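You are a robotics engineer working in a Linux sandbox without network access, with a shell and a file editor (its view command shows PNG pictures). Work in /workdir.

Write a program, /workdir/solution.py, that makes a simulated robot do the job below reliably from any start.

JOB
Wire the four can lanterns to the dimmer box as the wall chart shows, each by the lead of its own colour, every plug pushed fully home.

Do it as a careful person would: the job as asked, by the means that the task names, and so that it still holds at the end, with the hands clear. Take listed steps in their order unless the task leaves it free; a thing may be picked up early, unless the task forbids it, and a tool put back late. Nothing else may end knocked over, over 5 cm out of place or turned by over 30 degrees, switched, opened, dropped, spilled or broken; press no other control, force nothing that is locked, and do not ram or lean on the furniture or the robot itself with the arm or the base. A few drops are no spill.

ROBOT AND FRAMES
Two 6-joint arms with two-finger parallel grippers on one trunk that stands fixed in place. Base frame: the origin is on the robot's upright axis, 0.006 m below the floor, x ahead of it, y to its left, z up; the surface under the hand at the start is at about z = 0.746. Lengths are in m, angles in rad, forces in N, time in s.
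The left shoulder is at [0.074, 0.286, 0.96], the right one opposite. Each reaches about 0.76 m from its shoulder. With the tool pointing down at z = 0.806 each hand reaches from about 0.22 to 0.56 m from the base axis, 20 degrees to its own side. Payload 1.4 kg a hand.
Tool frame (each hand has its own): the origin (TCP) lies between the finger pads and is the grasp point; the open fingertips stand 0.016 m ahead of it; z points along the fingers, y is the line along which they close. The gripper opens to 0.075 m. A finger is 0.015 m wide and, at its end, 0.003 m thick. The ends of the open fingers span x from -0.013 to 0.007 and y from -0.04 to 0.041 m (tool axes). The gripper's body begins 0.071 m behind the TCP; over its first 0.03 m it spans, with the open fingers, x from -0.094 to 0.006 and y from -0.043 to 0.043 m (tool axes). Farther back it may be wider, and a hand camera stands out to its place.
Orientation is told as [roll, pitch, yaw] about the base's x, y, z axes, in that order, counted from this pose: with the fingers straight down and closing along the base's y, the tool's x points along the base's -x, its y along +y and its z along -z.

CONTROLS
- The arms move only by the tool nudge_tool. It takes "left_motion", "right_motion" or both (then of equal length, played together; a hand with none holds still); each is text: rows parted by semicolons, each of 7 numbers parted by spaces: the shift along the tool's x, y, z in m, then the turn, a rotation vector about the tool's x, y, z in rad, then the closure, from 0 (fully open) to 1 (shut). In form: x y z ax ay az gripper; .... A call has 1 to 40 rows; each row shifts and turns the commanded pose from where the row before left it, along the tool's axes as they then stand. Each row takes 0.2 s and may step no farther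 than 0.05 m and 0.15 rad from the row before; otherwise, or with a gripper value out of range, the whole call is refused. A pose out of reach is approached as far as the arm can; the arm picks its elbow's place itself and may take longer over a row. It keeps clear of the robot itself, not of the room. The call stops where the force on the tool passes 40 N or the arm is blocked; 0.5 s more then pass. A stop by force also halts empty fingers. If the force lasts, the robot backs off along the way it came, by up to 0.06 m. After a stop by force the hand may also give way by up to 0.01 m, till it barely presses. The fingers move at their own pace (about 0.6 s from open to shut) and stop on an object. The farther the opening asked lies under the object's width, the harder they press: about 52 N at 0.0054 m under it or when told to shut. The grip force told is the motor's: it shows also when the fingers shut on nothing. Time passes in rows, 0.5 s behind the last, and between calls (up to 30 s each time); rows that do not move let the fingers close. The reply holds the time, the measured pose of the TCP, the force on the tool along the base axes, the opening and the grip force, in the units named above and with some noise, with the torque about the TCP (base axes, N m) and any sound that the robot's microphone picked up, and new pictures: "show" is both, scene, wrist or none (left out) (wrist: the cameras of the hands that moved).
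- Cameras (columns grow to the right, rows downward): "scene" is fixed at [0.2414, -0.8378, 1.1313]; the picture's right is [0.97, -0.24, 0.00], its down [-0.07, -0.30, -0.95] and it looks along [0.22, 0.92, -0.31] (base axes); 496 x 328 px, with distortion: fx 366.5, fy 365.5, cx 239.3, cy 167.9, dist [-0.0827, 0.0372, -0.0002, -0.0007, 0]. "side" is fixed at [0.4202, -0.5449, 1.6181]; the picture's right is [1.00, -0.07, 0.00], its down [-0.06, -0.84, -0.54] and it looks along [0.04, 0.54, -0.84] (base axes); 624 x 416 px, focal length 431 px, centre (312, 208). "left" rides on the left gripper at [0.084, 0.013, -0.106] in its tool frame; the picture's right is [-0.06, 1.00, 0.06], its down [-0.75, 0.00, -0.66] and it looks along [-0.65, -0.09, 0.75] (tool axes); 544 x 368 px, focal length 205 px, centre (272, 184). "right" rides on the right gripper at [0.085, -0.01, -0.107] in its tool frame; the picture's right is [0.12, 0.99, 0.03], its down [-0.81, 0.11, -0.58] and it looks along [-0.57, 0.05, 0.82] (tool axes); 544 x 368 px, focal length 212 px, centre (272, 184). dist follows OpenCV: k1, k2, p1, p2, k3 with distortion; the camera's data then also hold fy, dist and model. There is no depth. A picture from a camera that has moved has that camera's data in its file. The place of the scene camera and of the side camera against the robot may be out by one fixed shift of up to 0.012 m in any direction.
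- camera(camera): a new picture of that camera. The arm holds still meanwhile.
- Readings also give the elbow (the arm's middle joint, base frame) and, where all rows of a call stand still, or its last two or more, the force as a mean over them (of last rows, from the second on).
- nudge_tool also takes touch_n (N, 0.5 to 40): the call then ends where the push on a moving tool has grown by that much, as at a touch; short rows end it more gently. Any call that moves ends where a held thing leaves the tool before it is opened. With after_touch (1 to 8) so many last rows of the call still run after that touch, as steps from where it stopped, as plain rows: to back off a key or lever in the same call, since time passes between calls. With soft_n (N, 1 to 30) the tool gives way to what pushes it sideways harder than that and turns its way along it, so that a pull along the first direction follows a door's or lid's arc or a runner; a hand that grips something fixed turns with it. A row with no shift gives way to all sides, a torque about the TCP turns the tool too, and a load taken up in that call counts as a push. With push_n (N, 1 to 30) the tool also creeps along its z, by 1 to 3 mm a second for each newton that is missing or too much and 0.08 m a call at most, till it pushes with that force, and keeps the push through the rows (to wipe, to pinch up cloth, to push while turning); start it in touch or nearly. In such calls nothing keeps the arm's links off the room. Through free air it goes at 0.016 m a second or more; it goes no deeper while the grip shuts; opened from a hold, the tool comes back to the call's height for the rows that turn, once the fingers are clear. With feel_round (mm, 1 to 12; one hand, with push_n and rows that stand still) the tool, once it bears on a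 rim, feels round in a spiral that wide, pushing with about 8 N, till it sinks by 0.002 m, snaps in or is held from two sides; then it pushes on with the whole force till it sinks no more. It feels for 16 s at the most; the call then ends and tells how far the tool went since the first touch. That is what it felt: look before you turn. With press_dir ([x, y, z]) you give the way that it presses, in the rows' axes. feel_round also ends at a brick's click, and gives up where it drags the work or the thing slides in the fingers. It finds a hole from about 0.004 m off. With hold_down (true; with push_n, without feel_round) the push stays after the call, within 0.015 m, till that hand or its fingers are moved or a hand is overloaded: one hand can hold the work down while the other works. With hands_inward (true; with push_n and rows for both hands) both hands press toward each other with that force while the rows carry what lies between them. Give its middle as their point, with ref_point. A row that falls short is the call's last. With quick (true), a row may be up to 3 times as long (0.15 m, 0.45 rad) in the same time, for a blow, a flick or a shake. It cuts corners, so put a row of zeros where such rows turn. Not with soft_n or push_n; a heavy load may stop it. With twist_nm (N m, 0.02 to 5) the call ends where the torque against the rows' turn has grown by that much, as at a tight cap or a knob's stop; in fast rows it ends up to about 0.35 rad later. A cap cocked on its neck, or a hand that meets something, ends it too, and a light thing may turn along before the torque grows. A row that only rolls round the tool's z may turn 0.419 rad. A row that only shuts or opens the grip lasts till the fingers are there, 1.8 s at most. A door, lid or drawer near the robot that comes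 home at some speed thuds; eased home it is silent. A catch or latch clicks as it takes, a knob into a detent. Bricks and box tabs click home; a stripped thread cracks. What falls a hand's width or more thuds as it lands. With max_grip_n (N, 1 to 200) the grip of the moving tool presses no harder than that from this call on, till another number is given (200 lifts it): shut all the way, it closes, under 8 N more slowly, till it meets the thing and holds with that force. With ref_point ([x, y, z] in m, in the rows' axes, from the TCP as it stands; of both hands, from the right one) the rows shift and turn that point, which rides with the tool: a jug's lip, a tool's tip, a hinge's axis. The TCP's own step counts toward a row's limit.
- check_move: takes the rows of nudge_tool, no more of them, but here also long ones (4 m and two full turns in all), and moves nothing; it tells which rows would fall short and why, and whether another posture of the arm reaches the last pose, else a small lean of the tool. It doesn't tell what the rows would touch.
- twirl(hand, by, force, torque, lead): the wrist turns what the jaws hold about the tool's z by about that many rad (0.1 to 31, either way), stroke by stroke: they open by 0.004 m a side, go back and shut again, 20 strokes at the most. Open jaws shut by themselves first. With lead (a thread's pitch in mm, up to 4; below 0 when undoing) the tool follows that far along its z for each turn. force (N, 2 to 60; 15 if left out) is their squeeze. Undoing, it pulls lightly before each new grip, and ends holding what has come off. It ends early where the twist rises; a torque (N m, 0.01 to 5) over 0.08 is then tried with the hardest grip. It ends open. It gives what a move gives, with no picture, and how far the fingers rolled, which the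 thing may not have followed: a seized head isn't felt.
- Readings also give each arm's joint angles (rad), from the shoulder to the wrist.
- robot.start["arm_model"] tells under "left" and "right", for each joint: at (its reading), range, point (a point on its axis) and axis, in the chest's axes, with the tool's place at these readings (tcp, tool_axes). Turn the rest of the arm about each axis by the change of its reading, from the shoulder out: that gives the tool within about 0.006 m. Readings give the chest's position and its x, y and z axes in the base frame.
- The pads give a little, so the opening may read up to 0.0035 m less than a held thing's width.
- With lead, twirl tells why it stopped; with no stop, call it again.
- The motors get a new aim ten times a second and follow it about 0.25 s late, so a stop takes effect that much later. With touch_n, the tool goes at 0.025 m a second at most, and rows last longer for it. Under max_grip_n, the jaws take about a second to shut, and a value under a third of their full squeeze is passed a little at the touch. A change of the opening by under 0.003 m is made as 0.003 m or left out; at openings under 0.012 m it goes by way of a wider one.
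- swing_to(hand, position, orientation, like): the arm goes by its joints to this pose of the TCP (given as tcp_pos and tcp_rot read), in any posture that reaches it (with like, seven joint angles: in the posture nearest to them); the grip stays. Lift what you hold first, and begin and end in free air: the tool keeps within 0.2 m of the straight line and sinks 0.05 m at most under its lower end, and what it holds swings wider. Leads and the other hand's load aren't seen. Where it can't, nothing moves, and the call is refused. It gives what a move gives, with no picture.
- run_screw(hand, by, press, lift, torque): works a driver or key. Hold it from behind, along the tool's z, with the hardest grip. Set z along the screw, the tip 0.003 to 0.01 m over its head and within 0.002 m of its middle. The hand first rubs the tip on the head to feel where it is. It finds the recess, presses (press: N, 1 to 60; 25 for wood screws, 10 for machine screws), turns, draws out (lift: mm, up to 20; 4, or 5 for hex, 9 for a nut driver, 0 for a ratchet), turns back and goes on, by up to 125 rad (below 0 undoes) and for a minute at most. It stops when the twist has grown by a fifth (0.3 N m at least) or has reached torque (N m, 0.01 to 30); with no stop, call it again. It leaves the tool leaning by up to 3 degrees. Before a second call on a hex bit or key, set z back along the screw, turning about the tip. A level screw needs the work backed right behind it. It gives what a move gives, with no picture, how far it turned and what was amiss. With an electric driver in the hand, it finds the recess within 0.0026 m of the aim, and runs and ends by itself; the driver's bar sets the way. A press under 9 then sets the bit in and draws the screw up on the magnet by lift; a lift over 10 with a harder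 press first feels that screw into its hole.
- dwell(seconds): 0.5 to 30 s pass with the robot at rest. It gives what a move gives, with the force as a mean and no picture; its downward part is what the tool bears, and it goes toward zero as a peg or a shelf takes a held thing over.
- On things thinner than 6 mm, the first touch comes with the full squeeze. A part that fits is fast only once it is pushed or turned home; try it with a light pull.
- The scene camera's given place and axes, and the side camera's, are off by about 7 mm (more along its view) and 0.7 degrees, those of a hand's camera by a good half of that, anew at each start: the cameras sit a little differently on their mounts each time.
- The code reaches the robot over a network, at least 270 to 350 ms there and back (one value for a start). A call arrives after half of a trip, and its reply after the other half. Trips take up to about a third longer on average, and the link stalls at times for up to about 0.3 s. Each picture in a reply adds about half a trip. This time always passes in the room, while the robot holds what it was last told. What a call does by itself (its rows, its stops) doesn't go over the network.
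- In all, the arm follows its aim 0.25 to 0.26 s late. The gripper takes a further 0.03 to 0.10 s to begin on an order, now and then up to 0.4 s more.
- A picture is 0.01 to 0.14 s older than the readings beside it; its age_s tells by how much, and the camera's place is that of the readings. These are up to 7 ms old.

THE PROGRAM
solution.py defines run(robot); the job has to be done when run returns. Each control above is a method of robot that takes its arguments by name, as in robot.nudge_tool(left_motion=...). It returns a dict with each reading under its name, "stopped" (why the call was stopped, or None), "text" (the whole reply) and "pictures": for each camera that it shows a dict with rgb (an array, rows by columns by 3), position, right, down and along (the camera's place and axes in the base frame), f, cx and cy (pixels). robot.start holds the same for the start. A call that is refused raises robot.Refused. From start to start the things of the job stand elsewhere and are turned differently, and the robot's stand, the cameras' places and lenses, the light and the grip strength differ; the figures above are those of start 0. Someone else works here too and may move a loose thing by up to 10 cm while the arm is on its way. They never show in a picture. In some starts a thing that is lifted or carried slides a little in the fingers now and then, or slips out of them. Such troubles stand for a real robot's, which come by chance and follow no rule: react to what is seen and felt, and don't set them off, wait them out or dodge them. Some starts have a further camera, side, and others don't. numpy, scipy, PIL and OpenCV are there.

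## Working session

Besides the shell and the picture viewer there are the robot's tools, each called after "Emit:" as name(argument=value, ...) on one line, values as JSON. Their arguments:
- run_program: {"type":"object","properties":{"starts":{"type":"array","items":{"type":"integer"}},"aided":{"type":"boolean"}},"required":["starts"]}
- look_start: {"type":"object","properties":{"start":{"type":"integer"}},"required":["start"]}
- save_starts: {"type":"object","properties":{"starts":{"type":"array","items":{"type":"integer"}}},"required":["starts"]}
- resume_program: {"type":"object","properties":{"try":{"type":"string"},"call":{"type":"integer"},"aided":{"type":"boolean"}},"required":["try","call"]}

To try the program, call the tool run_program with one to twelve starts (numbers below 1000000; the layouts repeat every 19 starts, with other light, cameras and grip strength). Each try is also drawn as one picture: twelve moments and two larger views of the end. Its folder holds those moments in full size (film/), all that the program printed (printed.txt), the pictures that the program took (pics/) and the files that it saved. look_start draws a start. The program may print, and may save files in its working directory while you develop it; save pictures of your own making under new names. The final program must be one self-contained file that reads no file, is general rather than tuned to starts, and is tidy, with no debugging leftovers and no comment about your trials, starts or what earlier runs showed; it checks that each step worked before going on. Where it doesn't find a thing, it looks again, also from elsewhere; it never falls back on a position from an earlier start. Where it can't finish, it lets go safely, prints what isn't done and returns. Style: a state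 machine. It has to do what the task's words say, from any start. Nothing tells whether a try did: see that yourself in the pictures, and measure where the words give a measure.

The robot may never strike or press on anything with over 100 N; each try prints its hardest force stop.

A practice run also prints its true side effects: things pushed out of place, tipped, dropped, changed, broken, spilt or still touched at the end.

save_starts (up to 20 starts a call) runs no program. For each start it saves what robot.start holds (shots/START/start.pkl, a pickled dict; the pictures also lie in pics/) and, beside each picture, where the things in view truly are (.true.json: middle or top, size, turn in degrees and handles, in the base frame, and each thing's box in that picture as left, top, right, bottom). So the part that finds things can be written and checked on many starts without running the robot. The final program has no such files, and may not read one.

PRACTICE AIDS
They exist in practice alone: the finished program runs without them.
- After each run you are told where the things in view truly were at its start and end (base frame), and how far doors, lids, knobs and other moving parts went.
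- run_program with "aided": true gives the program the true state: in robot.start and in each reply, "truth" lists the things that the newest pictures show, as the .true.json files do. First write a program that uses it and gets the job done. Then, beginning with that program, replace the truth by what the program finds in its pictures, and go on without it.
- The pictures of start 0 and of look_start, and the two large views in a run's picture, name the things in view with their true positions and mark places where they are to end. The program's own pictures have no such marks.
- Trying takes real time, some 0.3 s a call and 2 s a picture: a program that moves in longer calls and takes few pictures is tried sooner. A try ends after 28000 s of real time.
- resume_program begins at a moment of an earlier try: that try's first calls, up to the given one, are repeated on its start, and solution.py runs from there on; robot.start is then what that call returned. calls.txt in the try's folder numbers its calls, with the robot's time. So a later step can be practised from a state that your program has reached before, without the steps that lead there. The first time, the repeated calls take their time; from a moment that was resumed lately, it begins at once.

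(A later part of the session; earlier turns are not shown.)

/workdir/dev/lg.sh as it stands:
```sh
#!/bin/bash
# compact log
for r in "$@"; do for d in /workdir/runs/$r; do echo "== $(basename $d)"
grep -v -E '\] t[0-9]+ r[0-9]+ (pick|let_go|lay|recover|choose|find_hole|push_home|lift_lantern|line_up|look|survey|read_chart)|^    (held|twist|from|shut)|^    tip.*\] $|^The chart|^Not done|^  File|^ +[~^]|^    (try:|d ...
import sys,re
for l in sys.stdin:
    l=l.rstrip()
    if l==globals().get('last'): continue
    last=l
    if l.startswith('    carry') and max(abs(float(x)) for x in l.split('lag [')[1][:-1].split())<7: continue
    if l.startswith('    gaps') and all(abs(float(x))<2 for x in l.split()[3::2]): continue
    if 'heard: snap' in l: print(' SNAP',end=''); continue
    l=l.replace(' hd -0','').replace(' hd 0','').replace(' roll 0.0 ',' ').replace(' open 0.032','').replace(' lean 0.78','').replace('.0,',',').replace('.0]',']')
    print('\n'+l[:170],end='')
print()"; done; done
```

Emit:
run_program(starts=[194,195,196,202,206,208,191,198], aided=true)

```text
start 194: the program ran to its end; ended at 2311 s after 913 calls; force stops 0; side effects: none; picture: runs/037_start194/film.png
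truly, at the start (base frame, m): green lead middle [0.356, -0.007, 0.745]; green plug middle [0.336, 0.206, 0.748], turned -68.0 degrees; green plug middle [0.397, -0.213, 0.748], turned -41.0 degrees; red lead middle [0.406, -0.07, 0.745]; red plug middle [0.493, 0.126, 0.748], turned -138.0 degrees; red plug middle [0.319, -0.274, 0.748], turned -87.0 degrees; blue lead middle [0.471, -0.007, 0.744]; blue plug middle [0.442, 0.221, 0.748], turned 169.0 degrees; blue plug middle [0.5, -0.234, 0.748], turned -84.0 degrees; yellow lead middle [0.486, -0.195, 0.744]; yellow plug middle [0.532, 0.029, 0.748], turned 73.0 degrees; yellow plug middle [0.442, -0.421, 0.748], turned 177.0 degrees; dimmer box middle [0.528, -0.107, 0.782], turned -100.0 degrees; green can lantern middle [0.602, -0.301, 0.823], turned -92.0 degrees; blue can lantern middle [0.535, -0.443, 0.823], turned -101.0 degrees; red can lantern middle [0.599, 0.177, 0.823], turned -96.0 degrees
truly, at the end (base frame, m): green lead middle [0.504, -0.127, 0.76]; green plug middle [0.444, 0.036, 0.781], turned -118.0 degrees; green plug middle [0.547, -0.29, 0.779], turned 172.0 degrees; red lead middle [0.4, 0.11, 0.76]; red plug middle [0.546, 0.182, 0.779], turned -39.0 degrees; red plug middle [0.461, 0.005, 0.781], turned 128.0 degrees; blue lead middle [0.515, -0.208, 0.755]; blue plug middle [0.478, -0.026, 0.781], turned 58.0 degrees; blue plug middle [0.445, -0.373, 0.779], turned 127.0 degrees; yellow lead middle [0.49, -0.055, 0.769]; yellow plug middle [0.588, -0.087, 0.779], turned -97.0 degrees; yellow plug middle [0.495, -0.057, 0.783], turned 100.0 degrees; blue can lantern middle [0.402, -0.406, 0.823], turned 128.0 degrees; green can lantern middle [0.6, -0.3, 0.823], turned -100.0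 degrees; red can lantern middle [0.599, 0.177, 0.823], turned -96.0 degrees
seated 3 errands 20 setbacks 5

start 195: the program ran to its end; ended at 1888 s after 748 calls; force stops 0; side effects: none; picture: runs/037_start195/film.png
truly, at the start (base frame, m): green lead middle [0.233, -0.012, 0.749]; green plug middle [0.251, 0.195, 0.753], turned -71.0 degrees; green plug middle [0.263, -0.228, 0.753], turned 82.0 degrees; red lead middle [0.336, -0.114, 0.749]; red plug middle [0.292, 0.093, 0.753], turned -71.0 degrees; red plug middle [0.325, -0.324, 0.753], turned -124.0 degrees; blue lead middle [0.465, 0.033, 0.749]; blue plug middle [0.449, 0.262, 0.753], turned 95.0 degrees; blue plug middle [0.48, -0.196, 0.753], turned 89.0 degrees; yellow lead middle [0.402, -0.2, 0.749]; yellow plug middle [0.412, 0.011, 0.753], turned 177.0 degrees; yellow plug middle [0.503, -0.386, 0.753], turned 51.0 degrees; yellow can lantern middle [0.472, 0.16, 0.831], turned -85.0 degrees; dimmer box middle [0.514, -0.042, 0.785], turned -86.0 degrees; blue can lantern middle [0.521, -0.285, 0.829], turned -32.0 degrees; red can lantern middle [0.613, 0.106, 0.829], turned -47.0 degrees
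truly, at the end (base frame, m): green lead middle [0.455, -0.109, 0.763]; green plug middle [0.501, 0.011, 0.784], turned -23.0 degrees; green plug middle [0.616, -0.197, 0.784], turned -170.0 degrees; red lead middle [0.47, 0.044, 0.763]; red plug middle [0.598, 0.135, 0.784], turned -145.0 degrees; red plug middle [0.502, -0.026, 0.784], turned 144.0 degrees; blue lead middle [0.443, -0.19, 0.763]; blue plug middle [0.507, -0.061, 0.784], turned -2.0 degrees; blue plug middle [0.489, -0.33, 0.784], turned -97.0 degrees; yellow lead middle [0.407, 0.022, 0.764]; yellow plug middle [0.364, 0.187, 0.784], turned 15.0 degrees; yellow plug middle [0.51, -0.097, 0.784], turned 165.0 degrees; yellow can lantern middle [0.376, 0.24, 0.829], turned -13.0 degrees; blue can lantern middle [0.52, -0.285, 0.829], turned -33.0 degrees
seated 8 errands 15 setbacks 2

start 196: the program ran to its end; ended at 1273 s after 513 calls; force stops 0; side effects: none; picture: runs/037_start196/film.png
truly, at the start (base frame, m): green lead middle [0.29, -0.053, 0.746]; green plug middle [0.339, 0.138, 0.75], turned -106.0 degrees; green plug middle [0.32, -0.241, 0.75], turned -69.0 degrees; red lead middle [0.388, 0.053, 0.746]; red plug middle [0.425, 0.265, 0.75], turned -137.0 degrees; red plug middle [0.355, -0.16, 0.75], turned -45.0 degrees; blue lead middle [0.432, 0.016, 0.746]; blue plug middle [0.495, 0.233, 0.75], turned 115.0 degrees; blue plug middle [0.413, -0.213, 0.75], turned 133.0 degrees; yellow lead middle [0.493, -0.074, 0.746]; yellow plug middle [0.502, 0.155, 0.75], turned -133.0 degrees; yellow plug middle [0.448, -0.28, 0.75], turned -91.0 degrees; green can lantern middle [0.565, -0.185, 0.83], turned -44.0 degrees; yellow can lantern middle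 [0.569, 0.187, 0.83], turned -89.0 degrees; red can lantern middle [0.546, 0.333, 0.83], turned -103.0 degrees; blue can lantern middle [0.541, -0.346, 0.83], turned -116.0 degrees
truly, at the end (base frame, m): green lead middle [0.54, -0.136, 0.763]; green plug middle [0.557, -0.019, 0.783], turned 33.0 degrees; green plug middle [0.607, -0.234, 0.782], turned 168.0 degrees; red lead middle [0.495, 0.097, 0.774]; red plug middle [0.51, 0.291, 0.783], turned -17.0 degrees; red plug middle [0.591, -0.036, 0.783], turned -155.0 degrees; blue lead middle [0.474, -0.175, 0.76]; blue plug middle [0.624, -0.053, 0.783], turned 19.0 degrees; blue plug middle [0.49, -0.321, 0.783], turned 92.0 degrees; yellow lead middle [0.535, 0.009, 0.763]; yellow plug middle [0.512, 0.185, 0.783], turned 91.0 degrees; yellow plug middle [0.658, -0.07, 0.783], turned 153.0 degrees; blue can lantern middle [0.541, -0.346, 0.83], turned -117.0 degrees; red can lantern middle [0.566, 0.303, 0.83], turned -79.0 degrees; yellow can lantern middle [0.569, 0.187, 0.83], turned -89.0 degrees; green can lantern middle [0.657, -0.262, 0.83], turned -118.0 degrees
seated 8 errands 11 setbacks 0

start 202: the program ran to its end; ended at 2086 s after 849 calls; force stops 1, the hardest at 40 N; side effects: none; picture: runs/037_start202/film.png
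truly, at the start (base frame, m): green lead middle [0.221, -0.106, 0.744]; green plug middle [0.24, 0.112, 0.747], turned -99.0 degrees; green plug middle [0.23, -0.319, 0.747], turned -72.0 degrees; red lead middle [0.27, -0.166, 0.744]; red plug middle [0.304, 0.051, 0.747], turned -72.0 degrees; red plug middle [0.342, -0.373, 0.747], turned -70.0 degrees; blue lead middle [0.393, 0.09, 0.744]; blue plug middle [0.364, 0.299, 0.747], turned -67.0 degrees; blue plug middle [0.354, -0.112, 0.747], turned -75.0 degrees; yellow lead middle [0.417, -0.011, 0.745]; yellow plug middle [0.417, 0.206, 0.748], turned -111.0 degrees; yellow plug middle [0.395, -0.223, 0.747], turned -151.0 degrees; green can lantern middle [0.508, -0.263, 0.827], turned -78.0 degrees; yellow can lantern middle [0.497, 0.096, 0.827], turned -79.0 degrees; dimmer box middle [0.558, -0.101, 0.781], turned -51.0 degrees; red can lantern middle [0.642, 0.119, 0.827], turned -105.0 degrees
truly, at the end (base frame, m): green lead middle [0.539, -0.072, 0.803]; green plug middle [0.473, -0.095, 0.78], turned -26.0 degrees; green plug middle [0.636, 0.048, 0.781], turned 26.0 degrees; red lead middle [0.327, -0.115, 0.752]; red plug middle [0.303, 0.052, 0.747], turned -27.0 degrees; red plug middle [0.497, -0.125, 0.781], turned 150.0 degrees; blue lead middle [0.505, -0.232, 0.763]; blue plug middle [0.52, -0.155, 0.781], turned 101.0 degrees; blue plug middle [0.618, -0.305, 0.78], turned 96.0 degrees; yellow lead middle [0.458, -0.08, 0.749]; yellow plug middle [0.508, 0.117, 0.752], turned 57.0 degrees; yellow plug middle [0.543, -0.184, 0.78], turned -158.0 degrees; blue can lantern middle [0.675, -0.299, 0.827], turned -84.0 degrees
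seated 6 errands 19 setbacks 5

start 206: the program ran to its end; ended at 1200 s after 498 calls; force stops 0; side effects: none; picture: runs/037_start206/film.png
truly, at the start (base frame, m): green lead middle [0.301, 0.067, 0.747]; green plug middle [0.27, 0.281, 0.751], turned -40.0 degrees; green plug middle [0.286, -0.139, 0.751], turned -151.0 degrees; red lead middle [0.386, -0.017, 0.747]; red plug middle [0.388, 0.208, 0.751], turned -63.0 degrees; red plug middle [0.3, -0.211, 0.751], turned -89.0 degrees; blue lead middle [0.428, 0.122, 0.749]; blue plug middle [0.439, 0.33, 0.751], turned -17.0 degrees; blue plug middle [0.457, -0.085, 0.752], turned -68.0 degrees; yellow lead middle [0.433, -0.034, 0.749]; yellow plug middle [0.44, 0.148, 0.751], turned 137.0 degrees; yellow plug middle [0.433, -0.209, 0.751], turned -65.0 degrees; green can lantern middle [0.515, -0.117, 0.832], turned -94.0 degrees; yellow can lantern middle [0.534, 0.203, 0.832], turned -95.0 degrees; dimmer box middle [0.58, 0.043, 0.785], turned -62.0 degrees; red can lantern middle [0.566, 0.367, 0.832], turned -99.0 degrees
truly, at the end (base frame, m): green lead middle [0.428, 0.012, 0.76]; green plug middle [0.496, 0.063, 0.785], turned -34.0 degrees; green plug middle [0.466, -0.146, 0.785], turned 85.0 degrees; red lead middle [0.453, 0.192, 0.764]; red plug middle [0.51, 0.376, 0.785], turned -61.0 degrees; red plug middle [0.514, 0.03, 0.785], turned -63.0 degrees; blue lead middle [0.511, -0.166, 0.757]; blue plug middle [0.532, -0.004, 0.784], turned 2.0 degrees; blue plug middle [0.647, -0.22, 0.785], turned 149.0 degrees; yellow lead middle [0.439, 0.053, 0.763]; yellow plug middle [0.477, 0.207, 0.785], turned 85.0 degrees; yellow plug middle [0.549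, -0.037, 0.785], turned 118.0 degrees; red can lantern middle [0.566, 0.367, 0.832], turned -99.0 degrees; green can lantern middle [0.523, -0.151, 0.832], turned -95.0 degrees; yellow can lantern middle [0.534, 0.203, 0.832], turned -94.0 degrees
seated 8 errands 11 setbacks 0

start 208: the program ran to its end; ended at 1936 s after 741 calls; force stops 1, the hardest at 43 N; side effects: none; picture: runs/037_start208/film.png
truly, at the start (base frame, m): green lead middle [0.297, -0.048, 0.734]; green plug middle [0.327, 0.172, 0.737], turned -35.0 degrees; green plug middle [0.247, -0.247, 0.737], turned 163.0 degrees; red lead middle [0.312, -0.172, 0.734]; red plug middle [0.397, -0.015, 0.737], turned 154.0 degrees; red plug middle [0.304, -0.391, 0.737], turned -28.0 degrees; blue lead middle [0.401, -0.072, 0.734]; blue plug middle [0.377, 0.119, 0.737], turned -120.0 degrees; blue plug middle [0.396, -0.279, 0.737], turned -26.0 degrees; yellow lead middle [0.48, -0.096, 0.734]; yellow plug middle [0.539, 0.118, 0.737], turned -119.0 degrees; yellow plug middle [0.42, -0.313, 0.737], turned -52.0 degrees; blue can lantern middle [0.542, -0.277, 0.812], turned -74.0 degrees; dimmer box middle [0.51, -0.106, 0.77], turned -100.0 degrees; yellow can lantern middle [0.569, 0.04, 0.812], turned -98.0 degrees; green can lantern middle [0.637, -0.151, 0.812], turned -23.0 degrees
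truly, at the end (base frame, m): green lead middle [0.274, -0.099, 0.74]; green plug middle [0.416, -0.043, 0.768], turned 77.0 degrees; green plug middle [0.241, -0.273, 0.737], turned -160.0 degrees; red lead middle [0.322, 0.024, 0.752]; red plug middle [0.399, 0.164, 0.768], turned -75.0 degrees; red plug middle [0.415, -0.08, 0.769], turned 174.0 degrees; blue lead middle [0.377, -0.212, 0.762]; blue plug middle [0.415, -0.113, 0.768], turned -23.0 degrees; blue plug middle [0.422, -0.391, 0.768], turned -147.0 degrees; yellow lead middle [0.48, -0.11, 0.737]; yellow plug middle [0.517, 0.045, 0.768], turned 13.0 degrees; yellow plug middle [0.426, -0.312, 0.737], turned -33.0 degrees; blue can lantern middle [0.474, -0.38, 0.812], turned -77.0 degrees; red can lantern middle [0.452, 0.164, 0.812], turned -89.0 degrees; green can lantern middle [0.607, -0.261, 0.812], turned -18.0 degrees; dimmer box middle [0.475, -0.098, 0.77], turned -91.0 degrees
seated 4 errands 15 setbacks 5

start 191: the program ran to its end; ended at 1445 s after 568 calls; force stops 1, the hardest at 40 N; side effects: none; picture: runs/037_start191/film.png
truly, at the start (base frame, m): green lead middle [0.257, 0.048, 0.751]; green plug middle [0.324, 0.247, 0.754], turned -136.0 degrees; green plug middle [0.299, -0.153, 0.754], turned -46.0 degrees; red lead middle [0.48, 0.104, 0.753]; red plug middle [0.431, 0.297, 0.754], turned -90.0 degrees; red plug middle [0.478, -0.11, 0.755], turned -100.0 degrees; blue lead middle [0.466, 0.157, 0.753]; blue plug middle [0.47, 0.371, 0.754], turned 11.0 degrees; blue plug middle [0.38, -0.045, 0.754], turned 160.0 degrees; yellow lead middle [0.449, -0.016, 0.752]; yellow plug middle [0.491, 0.209, 0.755], turned -109.0 degrees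; yellow plug middle [0.428, -0.244, 0.754], turned 13.0 degrees; yellow can lantern middle [0.55, 0.232, 0.831], turned -75.0 degrees; dimmer box middle [0.551, 0.04, 0.787], turned -108.0 degrees; blue can lantern middle [0.611, -0.256, 0.831], turned -126.0 degrees; green can lantern middle [0.638, -0.092, 0.831], turned -95.0 degrees
truly, at the end (base frame, m): green lead middle [0.469, 0.059, 0.767]; green plug middle [0.538, 0.152, 0.786], turned 44.0 degrees; green plug middle [0.583, -0.087, 0.786], turned 86.0 degrees; red lead middle [0.453, 0.179, 0.787]; red plug middle [0.611, 0.314, 0.787], turned -72.0 degrees; red plug middle [0.34, 0.057, 0.76], turned 42.0 degrees; blue lead middle [0.399, 0.118, 0.762]; blue plug middle [0.485, 0.103, 0.787], turned 43.0 degrees; blue plug middle [0.328, -0.048, 0.755], turned 138.0 degrees; yellow lead middle [0.394, 0.118, 0.776]; yellow plug middle [0.5, 0.227, 0.786], turned -76.0 degrees; yellow plug middle [0.458, 0.078, 0.786], turned 52.0 degrees; yellow can lantern middle [0.554, 0.238, 0.831], turned -80.0 degrees; blue can lantern middle [0.611, -0.256, 0.831], turned -126.0 degrees; red can lantern middle [0.662, 0.333, 0.831], turned -69.0 degrees
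seated 6 errands 12 setbacks 5

start 198: the program ran to its end; ended at 2150 s after 844 calls; force stops 0; side effects: none; picture: runs/037_start198/film.png
truly, at the start (base frame, m): green lead middle [0.262, 0.014, 0.735]; green plug middle [0.357, 0.199, 0.739], turned -120.0 degrees; green plug middle [0.295, -0.195, 0.739], turned -53.0 degrees; red lead middle [0.408, -0.096, 0.735]; red plug middle [0.389, 0.121, 0.739], turned 60.0 degrees; red plug middle [0.468, -0.302, 0.739], turned 11.0 degrees; blue lead middle [0.371, -0.038, 0.737]; blue plug middle [0.388, 0.17, 0.739], turned -39.0 degrees; blue plug middle [0.352, -0.251, 0.739], turned 110.0 degrees; yellow lead middle [0.462, -0.119, 0.735]; yellow plug middle [0.425, 0.107, 0.739], turned -100.0 degrees; yellow plug middle [0.499, -0.345, 0.739], turned -98.0 degrees; red can lantern middle [0.445, 0.248, 0.814], turned -94.0 degrees; green can lantern middle [0.608, -0.221, 0.814], turned -86.0 degrees; dimmer box middle [0.555, -0.049, 0.77], turned -41.0 degrees; blue can lantern middle [0.589, -0.358, 0.814], turned -43.0 degrees
truly, at the end (base frame, m): green lead middle [0.479, -0.121, 0.75]; green plug middle [0.52, -0.024, 0.77], turned 51.0 degrees; green plug middle [0.582, -0.185, 0.77], turned 109.0 degrees; red lead middle [0.366, 0.035, 0.741]; red plug middle [0.404, 0.224, 0.77], turned 109.0 degrees; red plug middle [0.426, -0.179, 0.739], turned -6.0 degrees; blue lead middle [0.517, -0.228, 0.752]; blue plug middle [0.589, -0.036, 0.77], turned 59.0 degrees; blue plug middle [0.571, -0.359, 0.77], turned -141.0 degrees; yellow lead middle [0.519, -0.025, 0.747]; yellow plug middle [0.531, 0.127, 0.769], turned 72.0 degrees; yellow plug middle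 [0.623, -0.045, 0.77], turned 172.0 degrees; red can lantern middle [0.453, 0.245, 0.814], turned -66.0 degrees; blue can lantern middle [0.601, -0.315, 0.814], turned -33.0 degrees; green can lantern middle [0.631, -0.206, 0.814], turned -112.0 degrees
seated 5 errands 17 setbacks 5
```

```bash
cd /workdir; dev/lg.sh '037_*' | cut -c1-130
```

```text
== 037_start191

 => 58 left red lantern [661 284] 47 -> ([661, 329], 23) cost 1.78 lean 1.00 hd -45 open 0.075
 => 84 right green plug [319 246] 81 -> gB cost 1.03 lean 0.86 roll 0.25 SNAP
 => 129 right yellow plug [ 422 -245] -95 -> yB cost 1.05 open 0.034 skew [0.  0.  0.2] SNAP
 => 171 right yellow plug [483 210] 81 -> yL cost 1.37 lean 0.86 roll 0.5 open 0.021 SNAP
    update 6 ['yellow [10.2  2.7] 0'] False
 => 216 left red plug [ 473 -111] -101 -> rB cost 1.19 open 0.034 skew [0.  0.  0.2]
    carry [229] lag [-11.7  -3.1 -11.3]
FIND_HOLE: the left arm stopped: stopped in row 20 (left hand): the force on the tool passed its limit at 40 N (the readings are f
    update 6 ['box [-0.6  8.9] -1'] False
    gaps 6 gB inf yB inf yL 0.4
    update 12 ['box [-8.8 22.5] -28'] True
 => 276 left green plug [ 295 -122] -104 -> gL cost 0.62 roll -0.25 SNAP
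 => 318 left blue plug [470 379] 91 -> bB cost 1.67 open 0.034 skew [ 0.   0.  -0.4] SNAP
 => 362 left red plug [413 314] 112 -> rL cost 1.56 lean 0.70 roll -0.75 open 0.034 skew [ 0.   0.  -0.2] SNAP
    update 6 ['red [-6.7 -4. ] 2'] False
 => 407 left red plug [330  62] 84 -> rB cost 0.93 lean 0.70 open 0.034 skew [ 0.   0.  -0.4]
PICK: the fingers do not get astride the red plug
 => 430 left red plug [327  74] 76 -> rB cost 1.16 open 0.034 skew [ 0.   0.  -0.4]
    tip [456] [  7.6 -16.6 -23.5] MISS
    tip [471] [  8.2 -18.8 -23.5] MISS
    tip [486] [  6.3 -20.5 -24.8] MISS
BACK_OFF: the red plug does not find its socket
 => 513 left red plug [348 111] 118 -> ([320, 20], -133) cost 1.75 lean 0.50 hd 180
LAY: something holds the left hand back
    plugs 6 b of rb
 => 560 left red plug [337  55] -154 -> rB cost 1.11 open 0.034 skew [0.  0.  0.4]
PICK: the red plug is not where it was
[565] t1437 r3203 finish
== 037_start194

 => 58 right yellow lantern [690 -66] -5 -> ([675, -21], -30) cost 1.71 lean 1.00 hd 45 open 0.075
 => 84 right yellow plug [ 456 -415] -99 -> yB cost 1.06 SNAP
 => 126 right green plug [339 208] 66 -> gB cost 1.13 SNAP
 => 169 right green plug [ 429 -227] -81 -> gL cost 0.29 SNAP
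 => 213 left red plug [501 133] 92 -> rL cost 1.33 open 0.034 skew [ 0.   0.  -0.4] SNAP
 => 263 left red plug [ 336 -168] -104 -> rB cost 0.26 SNAP
 => 306 right blue plug [444 224] 98 -> bB cost 1.45 lean 0.86 open 0.034 skew [ 0.   0.  -0.2] SNAP
 => 352 right blue plug [ 513 -227] -79 -> ([400, -440], -109) cost 1.60 lean 0.20
 => 381 right blue plug [ 394 -430] -103 -> bL cost 0.45 SNAP
 => 424 left yellow plug [518  32] 100 -> ([460, 380], 115) cost 3.14 lean 0.50 hd 180
LAY: something holds the left hand back
    update 6 ['blue [-4.5  9.5] 3'] False
    gaps 6 yB inf gB inf gL -0.3 rL 0.1 rB inf bB inf bL inf
    update 12 ['blue [-2.3 -1.7] 7', 'box [-15.8 167.5] 15'] True
    gaps 12 yB 0.6 gB 0.9 gL 0.2 rL 0.2 rB 0.9 bB 1.0 bL inf
 => 468 right blue lantern [ 543 -428] 4 -> ([413, -383], -68) cost 6.90 lean 0.80 open 0.075
 => 494 right yellow lantern [675 -22] -28 -> ([675, -67], -4) cost 2.54 lean 1.15 hd 45 open 0.075
 => 520 right blue piece [ 478 -357] -90 -> ([420, -240], -73) cost 2.94
PICK: the blue piece is not in the hand
 => 544 left yellow piece [482 236] 99 -> ([360, 120], 55) cost 2.43 lean 0.50 hd 180
    carry [553] lag [19.4  0.5 -3.3]
    gaps 6 yB inf gB inf gL 0.2 rL -0.1 rB inf bB inf
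    update 12 ['box [-18.6 -14.5] 19'] True
 => 585 right yellow plug [400 158] 31 -> yL cost 0.07
    carry [596] lag [-22.2  20.   -1.1]
    tip [603] [-15.6   8.8  45.7] MISS
    update 1 ['yellow [ 6.2 -1.4] -1'] False
    tip [614] [-15.9  -3.   46.7] MISS
    tip [626] [-17.3  -6.3  45.6] MISS
BACK_OFF: the yellow plug does not find its socket
    gaps 6 yB inf gB inf gL 0.2 rL -0.0 rB inf bB inf
    update 12 ['blue [1.3 0.3] 5', 'box [ 47.9 -18.4] 15'] True
 => 667 right yellow lantern [686 -68] -14 -> ([686, -83], 10) cost 2.07 lean 1.15 hd 30 open 0.075
    plugs 6 y of yb
 => 707 right yellow plug [401 157] 38 -> yL cost 0.91 open 0.021
    carry [718] lag [-14.5  14.3  -9.7]
    tip [725] [ 0.8 24.2 -0.9] MISS
    tip [736] [ 0.3 20.4  0.2] MISS SNAP
    gaps 6 yB inf gB inf gL 0.4 rL 0.5 rB inf bB inf yL 1.9
    update 12 ['blue [-0.2 -0.3] 8', 'box [-7.9  4.6] 11'] False
    gaps 12 yB inf gB inf gL 0.1 rL 0.2 rB inf bB inf yL 1.4
    plugs 12  of b
    plugs 12 y of yb
    plugs 12 y of ygb
    plugs 12 y of rygb
    plugs 12 y of rygbb
 => 788 right blue lantern [ 417 -398] -27 -> ([417, -398], -51) cost 1.43 lean 0.80 hd -15 open 0.075
    gaps 6 gL 0.9 rL 0.8 yL 4.4
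    plugs 6 y of rygbb
    plugs 12 y of rygbb
 => 828 left red piece [445 -36] -29 -> ([360, 20], -32) cost 0.84 lean 0.50
LAY: something holds the left hand back
    gaps 6 gL 0.8 rL 0.9 yL 2.1
    plugs 6 y of rygbb
    plugs 12 y of rygbb
 => 869 right red piece [433 -26] -33 -> ([340, 20], -27) cost 1.10 lean 0.50
LAY: something holds the right hand back
    update 6 ['yellow [-39.1   2.2] -12'] True
    plugs 6 ygb of rygbb
    update 12 ['box [ -2.5 -23.2] -18'] True
    plugs 12  of rygbb
[911] t2308 r3892 finish
== 037_start195

 => 58 left red lantern [614 126] 45 -> ([629, 126], -51) cost 9.35 lean 1.00 hd -15 open 0.075
    update 6 ['red [ 2.9 -7. ] 0'] False
 => 84 right green lantern [ 664 -135] -54 -> ([679, -180], -6) cost 4.54 lean 1.15 hd 60 open 0.075
 => 110 left yellow lantern [469 176] 7 -> ([369, 246], 79) cost 2.33 lean 0.80 hd -45 open 0.075
 => 136 right yellow plug [417  22] 83 -> yL cost 0.19
    update 1 ['yellow [-6.4  1.7] 1'] False SNAP
 => 181 right yellow plug [ 454 -229] -71 -> yB cost 1.01 SNAP
 => 222 right green plug [250 205] 123 -> gB cost 1.08 SNAP
 => 265 right red plug [ 340 -315] -67 -> rB cost 1.09
    gaps 6 yL 0.2 yB inf gB inf rB inf
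    update 12 ['box [37.7 -5.4] -6'] True
    gaps 12 yL -0.4 yB 0.2 gB 0.4 rB 2.0
 => 331 right blue plug [ 492 -179] -84 -> bL cost 0.90 open 0.034 skew [0.  0.  0.2] SNAP
    gaps 6 yL 0.1 yB 0.6 gB 1.0 rB 3.1 bL -0.2
 => 379 left blue plug [442 -10] -112 -> bB cost 0.69 open 0.021
    tip [401] [  3.2  16.2 -20.5] MISS
    tip [415] [  3.1  13.8 -19.9] MISS
LINE_UP: the blue plug is not held well
    gaps 6 yL 0.4 yB 1.2 gB 1.7 rB 3.1 bL -0.3
 => 445 right blue plug [466 -48] 16 -> bB cost -0.91
PICK: the blue plug is not where it was
    gaps 6 yL 0.5 yB 1.0 gB 1.1 rB 2.8 bL -0.0
    plugs 6 rg of rgb
    gaps 12 yL -0.0 yB 0.5 gB 0.4 rB 2.4 bL 0.7
 => 478 right green plug [ 276 -227] -67 -> gL cost 0.60 lean 0.70 SNAP
    gaps 6 yL 0.4 yB 1.0 gB 1.0 rB 3.3 bL -0.6 gL 2.1
    plugs 6 r of rb
    gaps 12 yL -0.0 yB 0.5 gB 0.5 rB 2.4 bL 0.6 gL 2.2
 => 539 left blue plug [455 -48] 173 -> ([360, 20], 112) cost 1.23 lean 0.50 hd 180 open 0.021
    gaps 6 yL 0.5 yB 1.2 gB 2.1 rB 3.6 bL -0.1 gL 1.7
    gaps 12 yL -0.0 yB 0.5 gB 0.6 rB 2.4 bL 0.6 gL 2.3
 => 582 right blue plug [371  16] 146 -> bB cost 0.27 open 0.034 skew [ 0.   0.  -0.2] SNAP
    gaps 6 yL 0.9 yB 1.5 gB 1.5 rB 3.9 bL -0.5 gL 1.9 bB 1.5
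    gaps 12 yL 0.1 yB 1.2 gB 1.0 rB 3.0 bL 0.8 gL 2.3 bB 1.0
 => 640 left red plug [276 120] -172 -> ([460, 180], 44) cost 2.00 lean 0.10 hd 180
    gaps 6 yL 0.8 yB 1.5 gB 1.4 rB 3.5 bL -0.5 gL 2.1 bB 1.8
    gaps 12 yL 0.1 yB 1.1 gB 1.1 rB 2.9 bL 0.7 gL 2.2 bB 1.2
 => 685 left red plug [463 178] 45 -> rL cost 0.20
    update 1 ['red [ 4.4 -5.2] -0'] False SNAP
    gaps 6 yL 0.8 yB 1.3 gB 2.1 rB 3.8 bL -0.5 gL 2.3 bB 1.4 rL 1.2
    gaps 12 yL 0.0 yB 0.9 gB 1.0 rB 3.1 bL 0.7 gL 2.3 bB 1.2 rL 1.1
[746] t1885 r3094 finish
All four lanterns are wired.
== 037_start196

 => 64 right green lantern [ 568 -183] 46 -> ([668, -253], -26) cost 6.89 lean 1.00 open 0.075
    carry [72] lag [-6.4  0.3 -9.1]
    update 6 ['green [-7.6  1.9] -0'] False
 => 90 left red lantern [546 334] -13 -> ([576, 304], 11) cost 1.59 lean 0.80 hd -30 open 0.075
    update 6 ['red [-10.7   2.6] 1'] False
 => 116 right blue plug [497 234] 60 -> bB cost 1.20 lean 0.86 SNAP
    gaps 6 bB 2.7
 => 162 left red plug [427 265] 110 -> rL cost 1.49 open 0.034 skew [ 0.   0.  -0.4] SNAP
 => 206 right green plug [341 137] 46 -> gB cost 1.27 SNAP
 => 248 right green plug [ 318 -268] -88 -> gL cost 0.39 open 0.034 skew [0.  0.  0.2] SNAP
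    plugs 6 ryb of ryyb
 => 306 right yellow plug [502 157] 90 -> yL cost 1.61 roll 0.5 open 0.021 skew [-0.3  0.   0. ] SNAP
 => 349 right yellow plug [ 445 -217] -103 -> yB cost 1.58 roll -0.25 open 0.034 skew [0.  0.  0.4] SNAP
 => 394 right blue plug [ 422 -263] -56 -> bL cost 0.23 SNAP
 => 437 left red plug [348 -97] -105 -> ([460, -80], -32) cost 1.69 lean 0.50
 => 465 right red plug [459 -74] -55 -> rB cost 0.15 SNAP
[511] t1270 r1980 finish
All four lanterns are wired.
== 037_start198

 => 57 left red lantern [457 233] -5 -> ([472, 233], 19) cost 1.08 lean 0.80 hd -60 open 0.075
LIFT_LANTERN: the left arm stopped: stopped in row 7 (left hand): the held thing left the tool; the commanded pose is now the meas
    update 6 ['red [ 8.3 -5.1] 2'] False
 => 83 left red lantern [465 226] -3 -> ([465, 226], 21) cost 1.50 lean 0.80 hd -60 open 0.075
    carry [91] lag [ 2.7 -1.6  9.4]
    update 6 ['red [-5.1  7.2] -0'] False
 => 109 right green plug [366 187] 43 -> gB cost 0.90 SNAP
 => 152 right blue plug [396 157] 53 -> bB cost 1.20 SNAP
 => 198 right green plug [ 288 -207] -56 -> gL cost 1.21 lean 0.70 SNAP
    update 6 ['green [ 6.4 -0.4] -3'] False
 => 247 right yellow plug [ 493 -359] -81 -> yB cost 1.30
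    update 6 ['box [ 0.6 13.7] 3'] False
    gaps 6 gB -1.2 bB 2.8 gL 0.9 yB 4.4
    gaps 12 gB 0.3 bB 0.5 gL 0.7 yB 4.6
 => 316 right yellow plug [ 590 -105] 59 -> yB cost 0.43 lean 0.86 open 0.022
[316] t770 r1251 regrip SNAP
    update 6 ['yellow [ 0.8 14.2] 7', 'green [4.9 1.5] -8', 'box [2.1 2.3] -6'] False
    gaps 6 gB -2.1 bB inf gL 0.9 yB inf
    gaps 12 gB -1.6 bB inf gL 0.8 yB inf
    plugs 12 rryb of rrybb
    plugs 12 rryb of rryybb
 => 365 right blue plug [ 343 -272] -74 -> bL cost 1.24
    update 1 ['blue [5.4 4.2] -1'] False
    update 6 ['green [5.7 6.7] -5', 'blue [17.6 71.4] 12', 'box [-7.2 16.3] 15'] True
    gaps 6 gB 0.2 gL -0.9 bL 3.5
    plugs 6 rry of rryyb
    gaps 12 gB -0.3 gL 0.9 bL 4.9
    plugs 12 rry of rryyb
 => 436 right blue lantern [ 595 -301] 56 -> ([595, -331], 56) cost 6.51 lean 0.80 hd -15 open 0.075
    update 6 ['green [0.3 0.8] -6'] False
    gaps 6 gB 0.5 gL 0.6 bL 5.5
    plugs 6 rryy of rryyb
    gaps 12 gB -0.2 gL 0.7 bL 5.0
    plugs 12 rry of rryyb
 => 476 right blue plug [ 562 -378] 54 -> bL cost 0.43 lean 0.86 open 0.022
[476] t1187 r1887 regrip SNAP
    plugs 6 rry of rryyb
    plugs 12 rry of rryyb
 => 519 right red plug [398 109] 134 -> ([340, 140], 116) cost 2.85 lean 0.20 open 0.021
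PICK: the right arm does not reach that far
    plugs 6 rry of rryyb
    plugs 12 rry of rryyb
 => 552 left red plug [398 108] 133 -> ([340, 140], 116) cost 2.96 lean 0.50 hd 180 open 0.021
    gaps 6 gB 0.4 gL 0.7 bL 2.0
    plugs 6 rry of rryyb
    plugs 12 rry of rryyb
 => 593 right yellow plug [426 106] 87 -> yL cost 1.05 lean 0.86 roll 0.25
    tip [614] [ 15.3 -27.5 -25.5] MISS
    update 1 ['yellow [9.9 1.6] 2'] False SNAP
    update 6 ['yellow [10.2  1. ] 1'] False
    gaps 6 gB 0.7 gL 0.7 bL 2.2 yL 0.9
    plugs 6 rr of rryb
    plugs 12 rr of rryb
 => 664 right red plug [343 148] 118 -> rL cost 1.13 roll 0.25 SNAP
    plugs 6 r of ryb
    plugs 12 r of ryb
 => 719 right red plug [ 424 -193] -72 -> rB cost 0.46
PICK: the red plug is not held well
    gaps 6 gB 0.5 gL 0.8 bL 2.3 yL 1.4 rL 1.4
    plugs 6 r of ryb
    plugs 12 r of ryb
 => 760 right red plug [ 424 -193] -72 -> rB cost 0.95
PICK: the red plug is not held well
    gaps 6 gB 0.3 gL 0.8 bL 2.4 yL 1.5 rL 1.1
    plugs 6 r of ryb
    plugs 12 r of ryb
 => 801 right red plug [ 425 -191] -70 -> rB cost 1.44
PICK: the red plug is not held well
    gaps 6 gB 0.9 gL 0.7 bL 2.3 yL 1.4 rL 1.4
    plugs 6 r of ryb
    plugs 12 r of ryb
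[842] t2147 r3029 finish
== 037_start202

 => 58 left yellow lantern [500  83] 9 -> ([500, 38], 9) cost 7.09 lean 0.80 hd -90 open 0.075
    update 6 ['yellow [-3.9 11.3] -1'] False
 => 84 right green plug [243 106] 74 -> gB cost 1.02 SNAP
 => 129 right green plug [ 220 -338] -88 -> gL cost 0.54 lean 0.70 SNAP
 => 175 right green lantern [ 505 -275] 13 -> ([635, -15], -36) cost 2.81 lean 1.00 hd 45 open 0.075
    carry [184] lag [ -4.4  -0.5 -12.8]
 => 202 right yellow plug [ 390 -233] -115 -> ([440, -360], -73) cost 1.48 lean 0.20 hd 180
    gaps 6 gB -0.4 gL 3.5
 => 230 right red plug [ 333 -382] -48 -> rB cost 1.22 SNAP
 => 273 right yellow plug [ 443 -363] -78 -> yB cost 1.29 SNAP
    gaps 6 gB -0.2 gL 2.7 rB -0.3 yB -0.0
 => 317 left blue plug [372 290] 59 -> ([380, 240], 75) cost 2.10 lean 0.50
    gaps 6 gB -0.0 gL 2.2 rB 0.0 yB -0.2
 => 344 right blue plug [381 244] 37 -> bB cost 1.00 lean 0.86 SNAP
 => 394 right blue plug [ 359 -122] -145 -> ([300, -60], 113) cost 1.31 lean 0.20 hd 180
    gaps 6 gB 0.1 gL 4.0 rB -0.1 yB -0.5 bB -0.2
 => 437 left blue plug [290 -68] 169 -> ([260, 120], 154) cost 1.47 lean 0.10 hd 180
    gaps 6 gB -0.2 gL 3.5 rB -0.1 yB 0.0 bB -0.3
 => 480 right blue plug [258 111] 138 -> bL cost 0.46 SNAP
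    gaps 6 gB 0.2 gL 4.8 rB -0.2 yB -0.1 bB -0.0 bL 0.6
 => 536 right yellow piece [416  30] 66 -> ([360, -20], 52) cost 2.26
    gaps 6 gB 0.0 gL 2.0 rB -0.2 yB -0.2 bB -0.1 bL -0.4
 => 563 right yellow plug [389  17] 56 -> yL cost 0.26
    update 1 ['yellow [-7.2 -1.4] 3'] False
    tip [584] [ 10.4 -22.1 -30.5] MISS
    update 1 ['yellow [9.2 3.6] -4'] False
    update 1 ['yellow [-6.2 -0.5] 2'] False
    tip [600] [ 10.1 -20.1 -29.3] MISS
    update 1 ['yellow [11.5  3.8] -5'] False
    update 1 ['yellow [-6.9 -2.3] -0'] False
    update 1 ['yellow [-6.6 -1.4] 0'] False
    tip [616] [  1.6 -31.4 -24. ] MISS
BACK_OFF: the yellow plug does not find its socket
    update 6 ['yellow [8.3 0.7] -3'] False
 => 641 left yellow plug [383  23] 32 -> yL cost 0.24
    tip [671] [ 18.9   1.4 -23.3] MISS
    update 1 ['yellow [-9.  -3.1] 1'] False
    tip [686] [ 13.1  19.3 -15.4] MISS
    update 1 ['yellow [-12.2  -5.5] -1'] False
    tip [701] [  7.3  12.3 -15. ] MISS
BACK_OFF: the yellow plug does not find its socket
 => 729 right yellow plug [383 112] 69 -> yL cost 0.69
PICK: the yellow plug sits too awry in the hand
 => 756 left yellow plug [384 112] 69 -> yL cost 0.96 lean 0.70 open 0.034 skew [ 0.   0.  -0.2]
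    update 1 ['yellow [-6.8 -2.4] -0'] False
    update 6 ['red [37.   5.2] 59', 'yellow [72.6 10. ] -11', 'green [63.7 52.2] 47'] True
    gaps 6 gB 0.2 gL inf rB 0.0 yB -0.8 bB -0.1 bL 0.2 yL inf
    update 12 ['red [-3.8  3.8] -15', 'green [-48.2 -51. ] -82'] True
    gaps 12 gB 0.1 gL 0.9 rB -0.1 yB 0.0 bB 0.1 bL 0.2 yL inf
 => 821 left red lantern [682 110] 21 -> ([652, 180], 21) cost 1.82 lean 1.15 hd -75 open 0.075
    update 1 ['red [-12.3 -11.9] -24'] True
LIFT_LANTERN: something has been moved
 => 840 left red lantern [670 100] -6 -> ([655, 170], -6) cost 2.37 lean 1.15 hd -60 open 0.075
LIFT_LANTERN: the left arm stopped: stopped in row 14 (left hand): the force on the tool passed its limit at 40 N (the readings ar
[846] t2078 r3501 finish
== 037_start206

 => 58 right green lantern [ 510 -133] -6 -> ([525, -163], -6) cost 1.54 lean 0.80 hd -30 open 0.075
 => 84 right blue plug [454 -98] -72 -> bL cost 0.73 roll -0.25 open 0.034 skew [0.  0.  0.2] SNAP
 => 136 left green plug [ 281 -147] -101 -> gL cost 0.81 roll -0.25 SNAP
 => 179 right yellow plug [ 424 -224] -54 -> yB cost 0.96 roll -0.25 SNAP
 => 221 right blue plug [420  16] 100 -> bB cost 0.68 open 0.034 skew [ 0.   0.  -0.2] SNAP
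 => 263 right green plug [280 232] 97 -> gB cost 0.26 SNAP
 => 308 left red plug [ 292 -220] -142 -> rB cost 1.71 open 0.034 skew [0.  0.  0.2] SNAP
 => 352 left yellow plug [447 140] 117 -> ([300, 200], 136) cost 3.33 lean 0.50 hd 180 open 0.021
 => 380 right yellow plug [302 200] 129 -> yL cost 1.22 roll 0.5 SNAP
 => 422 left red plug [385 224] 130 -> ([400, 420], 109) cost 2.18 lean 0.50 hd 180
 => 452 left red plug [420 377] 103 -> rL cost 0.59 open 0.034 skew [ 0.   0.  -0.2] SNAP
    gaps 6 bL 0.7 gL 0.7 yB 0.1 bB 1.0 gB 0.8 rB 1.3 yL -0.3 rL 2.0
[496] t1197 r2073 finish
All four lanterns are wired.
== 037_start208

 => 70 right red lantern [676 -33] -0 -> ([456, 157], 0) cost 7.32 lean 1.00 hd 30 open 0.075
    update 6 ['red [-5.5 -3.7] 1'] False
 => 96 right blue lantern [ 542 -283] 14 -> ([472, -383], 14) cost 1.73 lean 0.80 hd -60 open 0.075
 => 122 right red plug [ 301 -394] -86 -> rB cost 1.16 SNAP
 => 164 right blue plug [380 115] 142 -> bB cost 1.72 lean 0.70 open 0.021 skew [-0.3  0.   0. ]
PUSH_HOME: the right arm stopped: stopped in row 7 (right hand): the force on the tool passed its limit at 43 N (the readings are 
    gaps 6 rB 1.2 bB 5.6
    gaps 12 rB -0.1 bB 5.2
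 => 229 left blue plug [ 451 -118] -11 -> bB cost 0.29 lean 0.86 open 0.022
[229] t591 r895 regrip
    tip [250] [ 34.5  30.3 -22. ] MISS
    update 1 ['box [4.2 5.7] -2'] False
    update 1 ['box [19.  -3.6] -3'] False
    tip [263] [  6.9  13.8 -15.6] MISS
    tip [275] [  7.7   9.8 -17.5] MISS
BACK_OFF: the blue plug does not find its socket
    update 6 ['green [ 41.1 -10.9] -91'] True
    update 12 ['green [-2.   0.8] 5'] False
 => 317 right green lantern [ 676 -168] -19 -> ([606, -268], -19) cost 1.77 lean 1.00 open 0.075
    carry [325] lag [3.4 0.2 9.1]
 => 343 right blue plug [467  63] 45 -> bB cost 1.67 open 0.021 SNAP
    gaps 6 rB 2.7 bB 1.3
 => 386 right blue plug [ 391 -304] -120 -> bL cost 1.27 lean 0.70 open 0.034 skew [0.  0.  0.4] SNAP
 => 430 right green plug [329 168] 80 -> gB cost 1.44 roll 0.25 SNAP
    gaps 6 rB 1.8 bB 1.0 bL 1.5 gB 2.1
 => 472 left red plug [413  23] 6 -> rL cost 0.19 SNAP
    gaps 6 rB 1.6 bB 1.0 bL 1.4 gB 2.0 rL 1.4
 => 515 right yellow plug [489  63] 99 -> yL cost 1.00 open 0.034 skew [ 0.   0.  -0.4]
    carry [528] lag [  7.4 -17.9  -9.6] SNAP
    update 6 ['yellow [-12.7  -4.5] 1'] False
    gaps 6 rB inf bB 6.0 bL 1.6 gB inf rL 1.9 yL 1.5
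    gaps 12 rB inf bB 3.0 bL 0.8 gB inf rL 0.7 yL 1.0
    plugs 12 yg of ryg
    plugs 12 yg of rygg
 => 574 left red piece [ 426 -117] -43 -> ([340, -60], -33) cost 1.30 lean 0.50
LAY: something holds the left hand back
    update 6 ['box [-8.2 12.5] 14'] False
    plugs 6 ygg of rygg
    plugs 12 yg of rygg
 => 616 right red piece [505 -95] 0 -> ([400, -80], -7) cost 1.73 lean 0.50
PICK: the red piece is not in the hand
    plugs 6 ygg of rygg
    plugs 12 yg of rygg
 => 655 right red piece [488 -96] 11 -> ([380, -80], -6) cost 1.77 lean 0.50
    carry [664] lag [10.3 -6.1 -5.4]
    gaps 6 bB inf bL 1.3 rL 1.8 yL 1.3
    plugs 6 yg of rygg
    update 12 ['box [-103.3   10.2] 2'] True
    plugs 12 yg of rygg
 => 696 left red piece [ 309 -102] -56 -> ([280, 40], -75) cost 1.35 lean 0.50
LAY: something holds the left hand back
    update 6 ['box [-6.7  1.9] -5'] False
    plugs 6 yg of rygg
    plugs 12 yg of rygg
[739] t1933 r3138 finish
```

```bash
cd /workdir && wc -l src/*.py && ls runs | tail -20
```

```text
    26 src/p0_head.py
   146 src/p1_geometry.py
   251 src/p2_vision.py
   231 src/p3_things.py
   427 src/p4_scene.py
   131 src/p5_arm.py
   386 src/p6_planner.py
   422 src/p7_machine.py
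  2020 total
035_start190
035_start192
035_start197
035_start3
036_start191
036_start194
036_start195
036_start196
036_start198
036_start202
036_start206
036_start208
037_start191
037_start194
037_start195
037_start196
037_start198
037_start202
037_start206
037_start208
```

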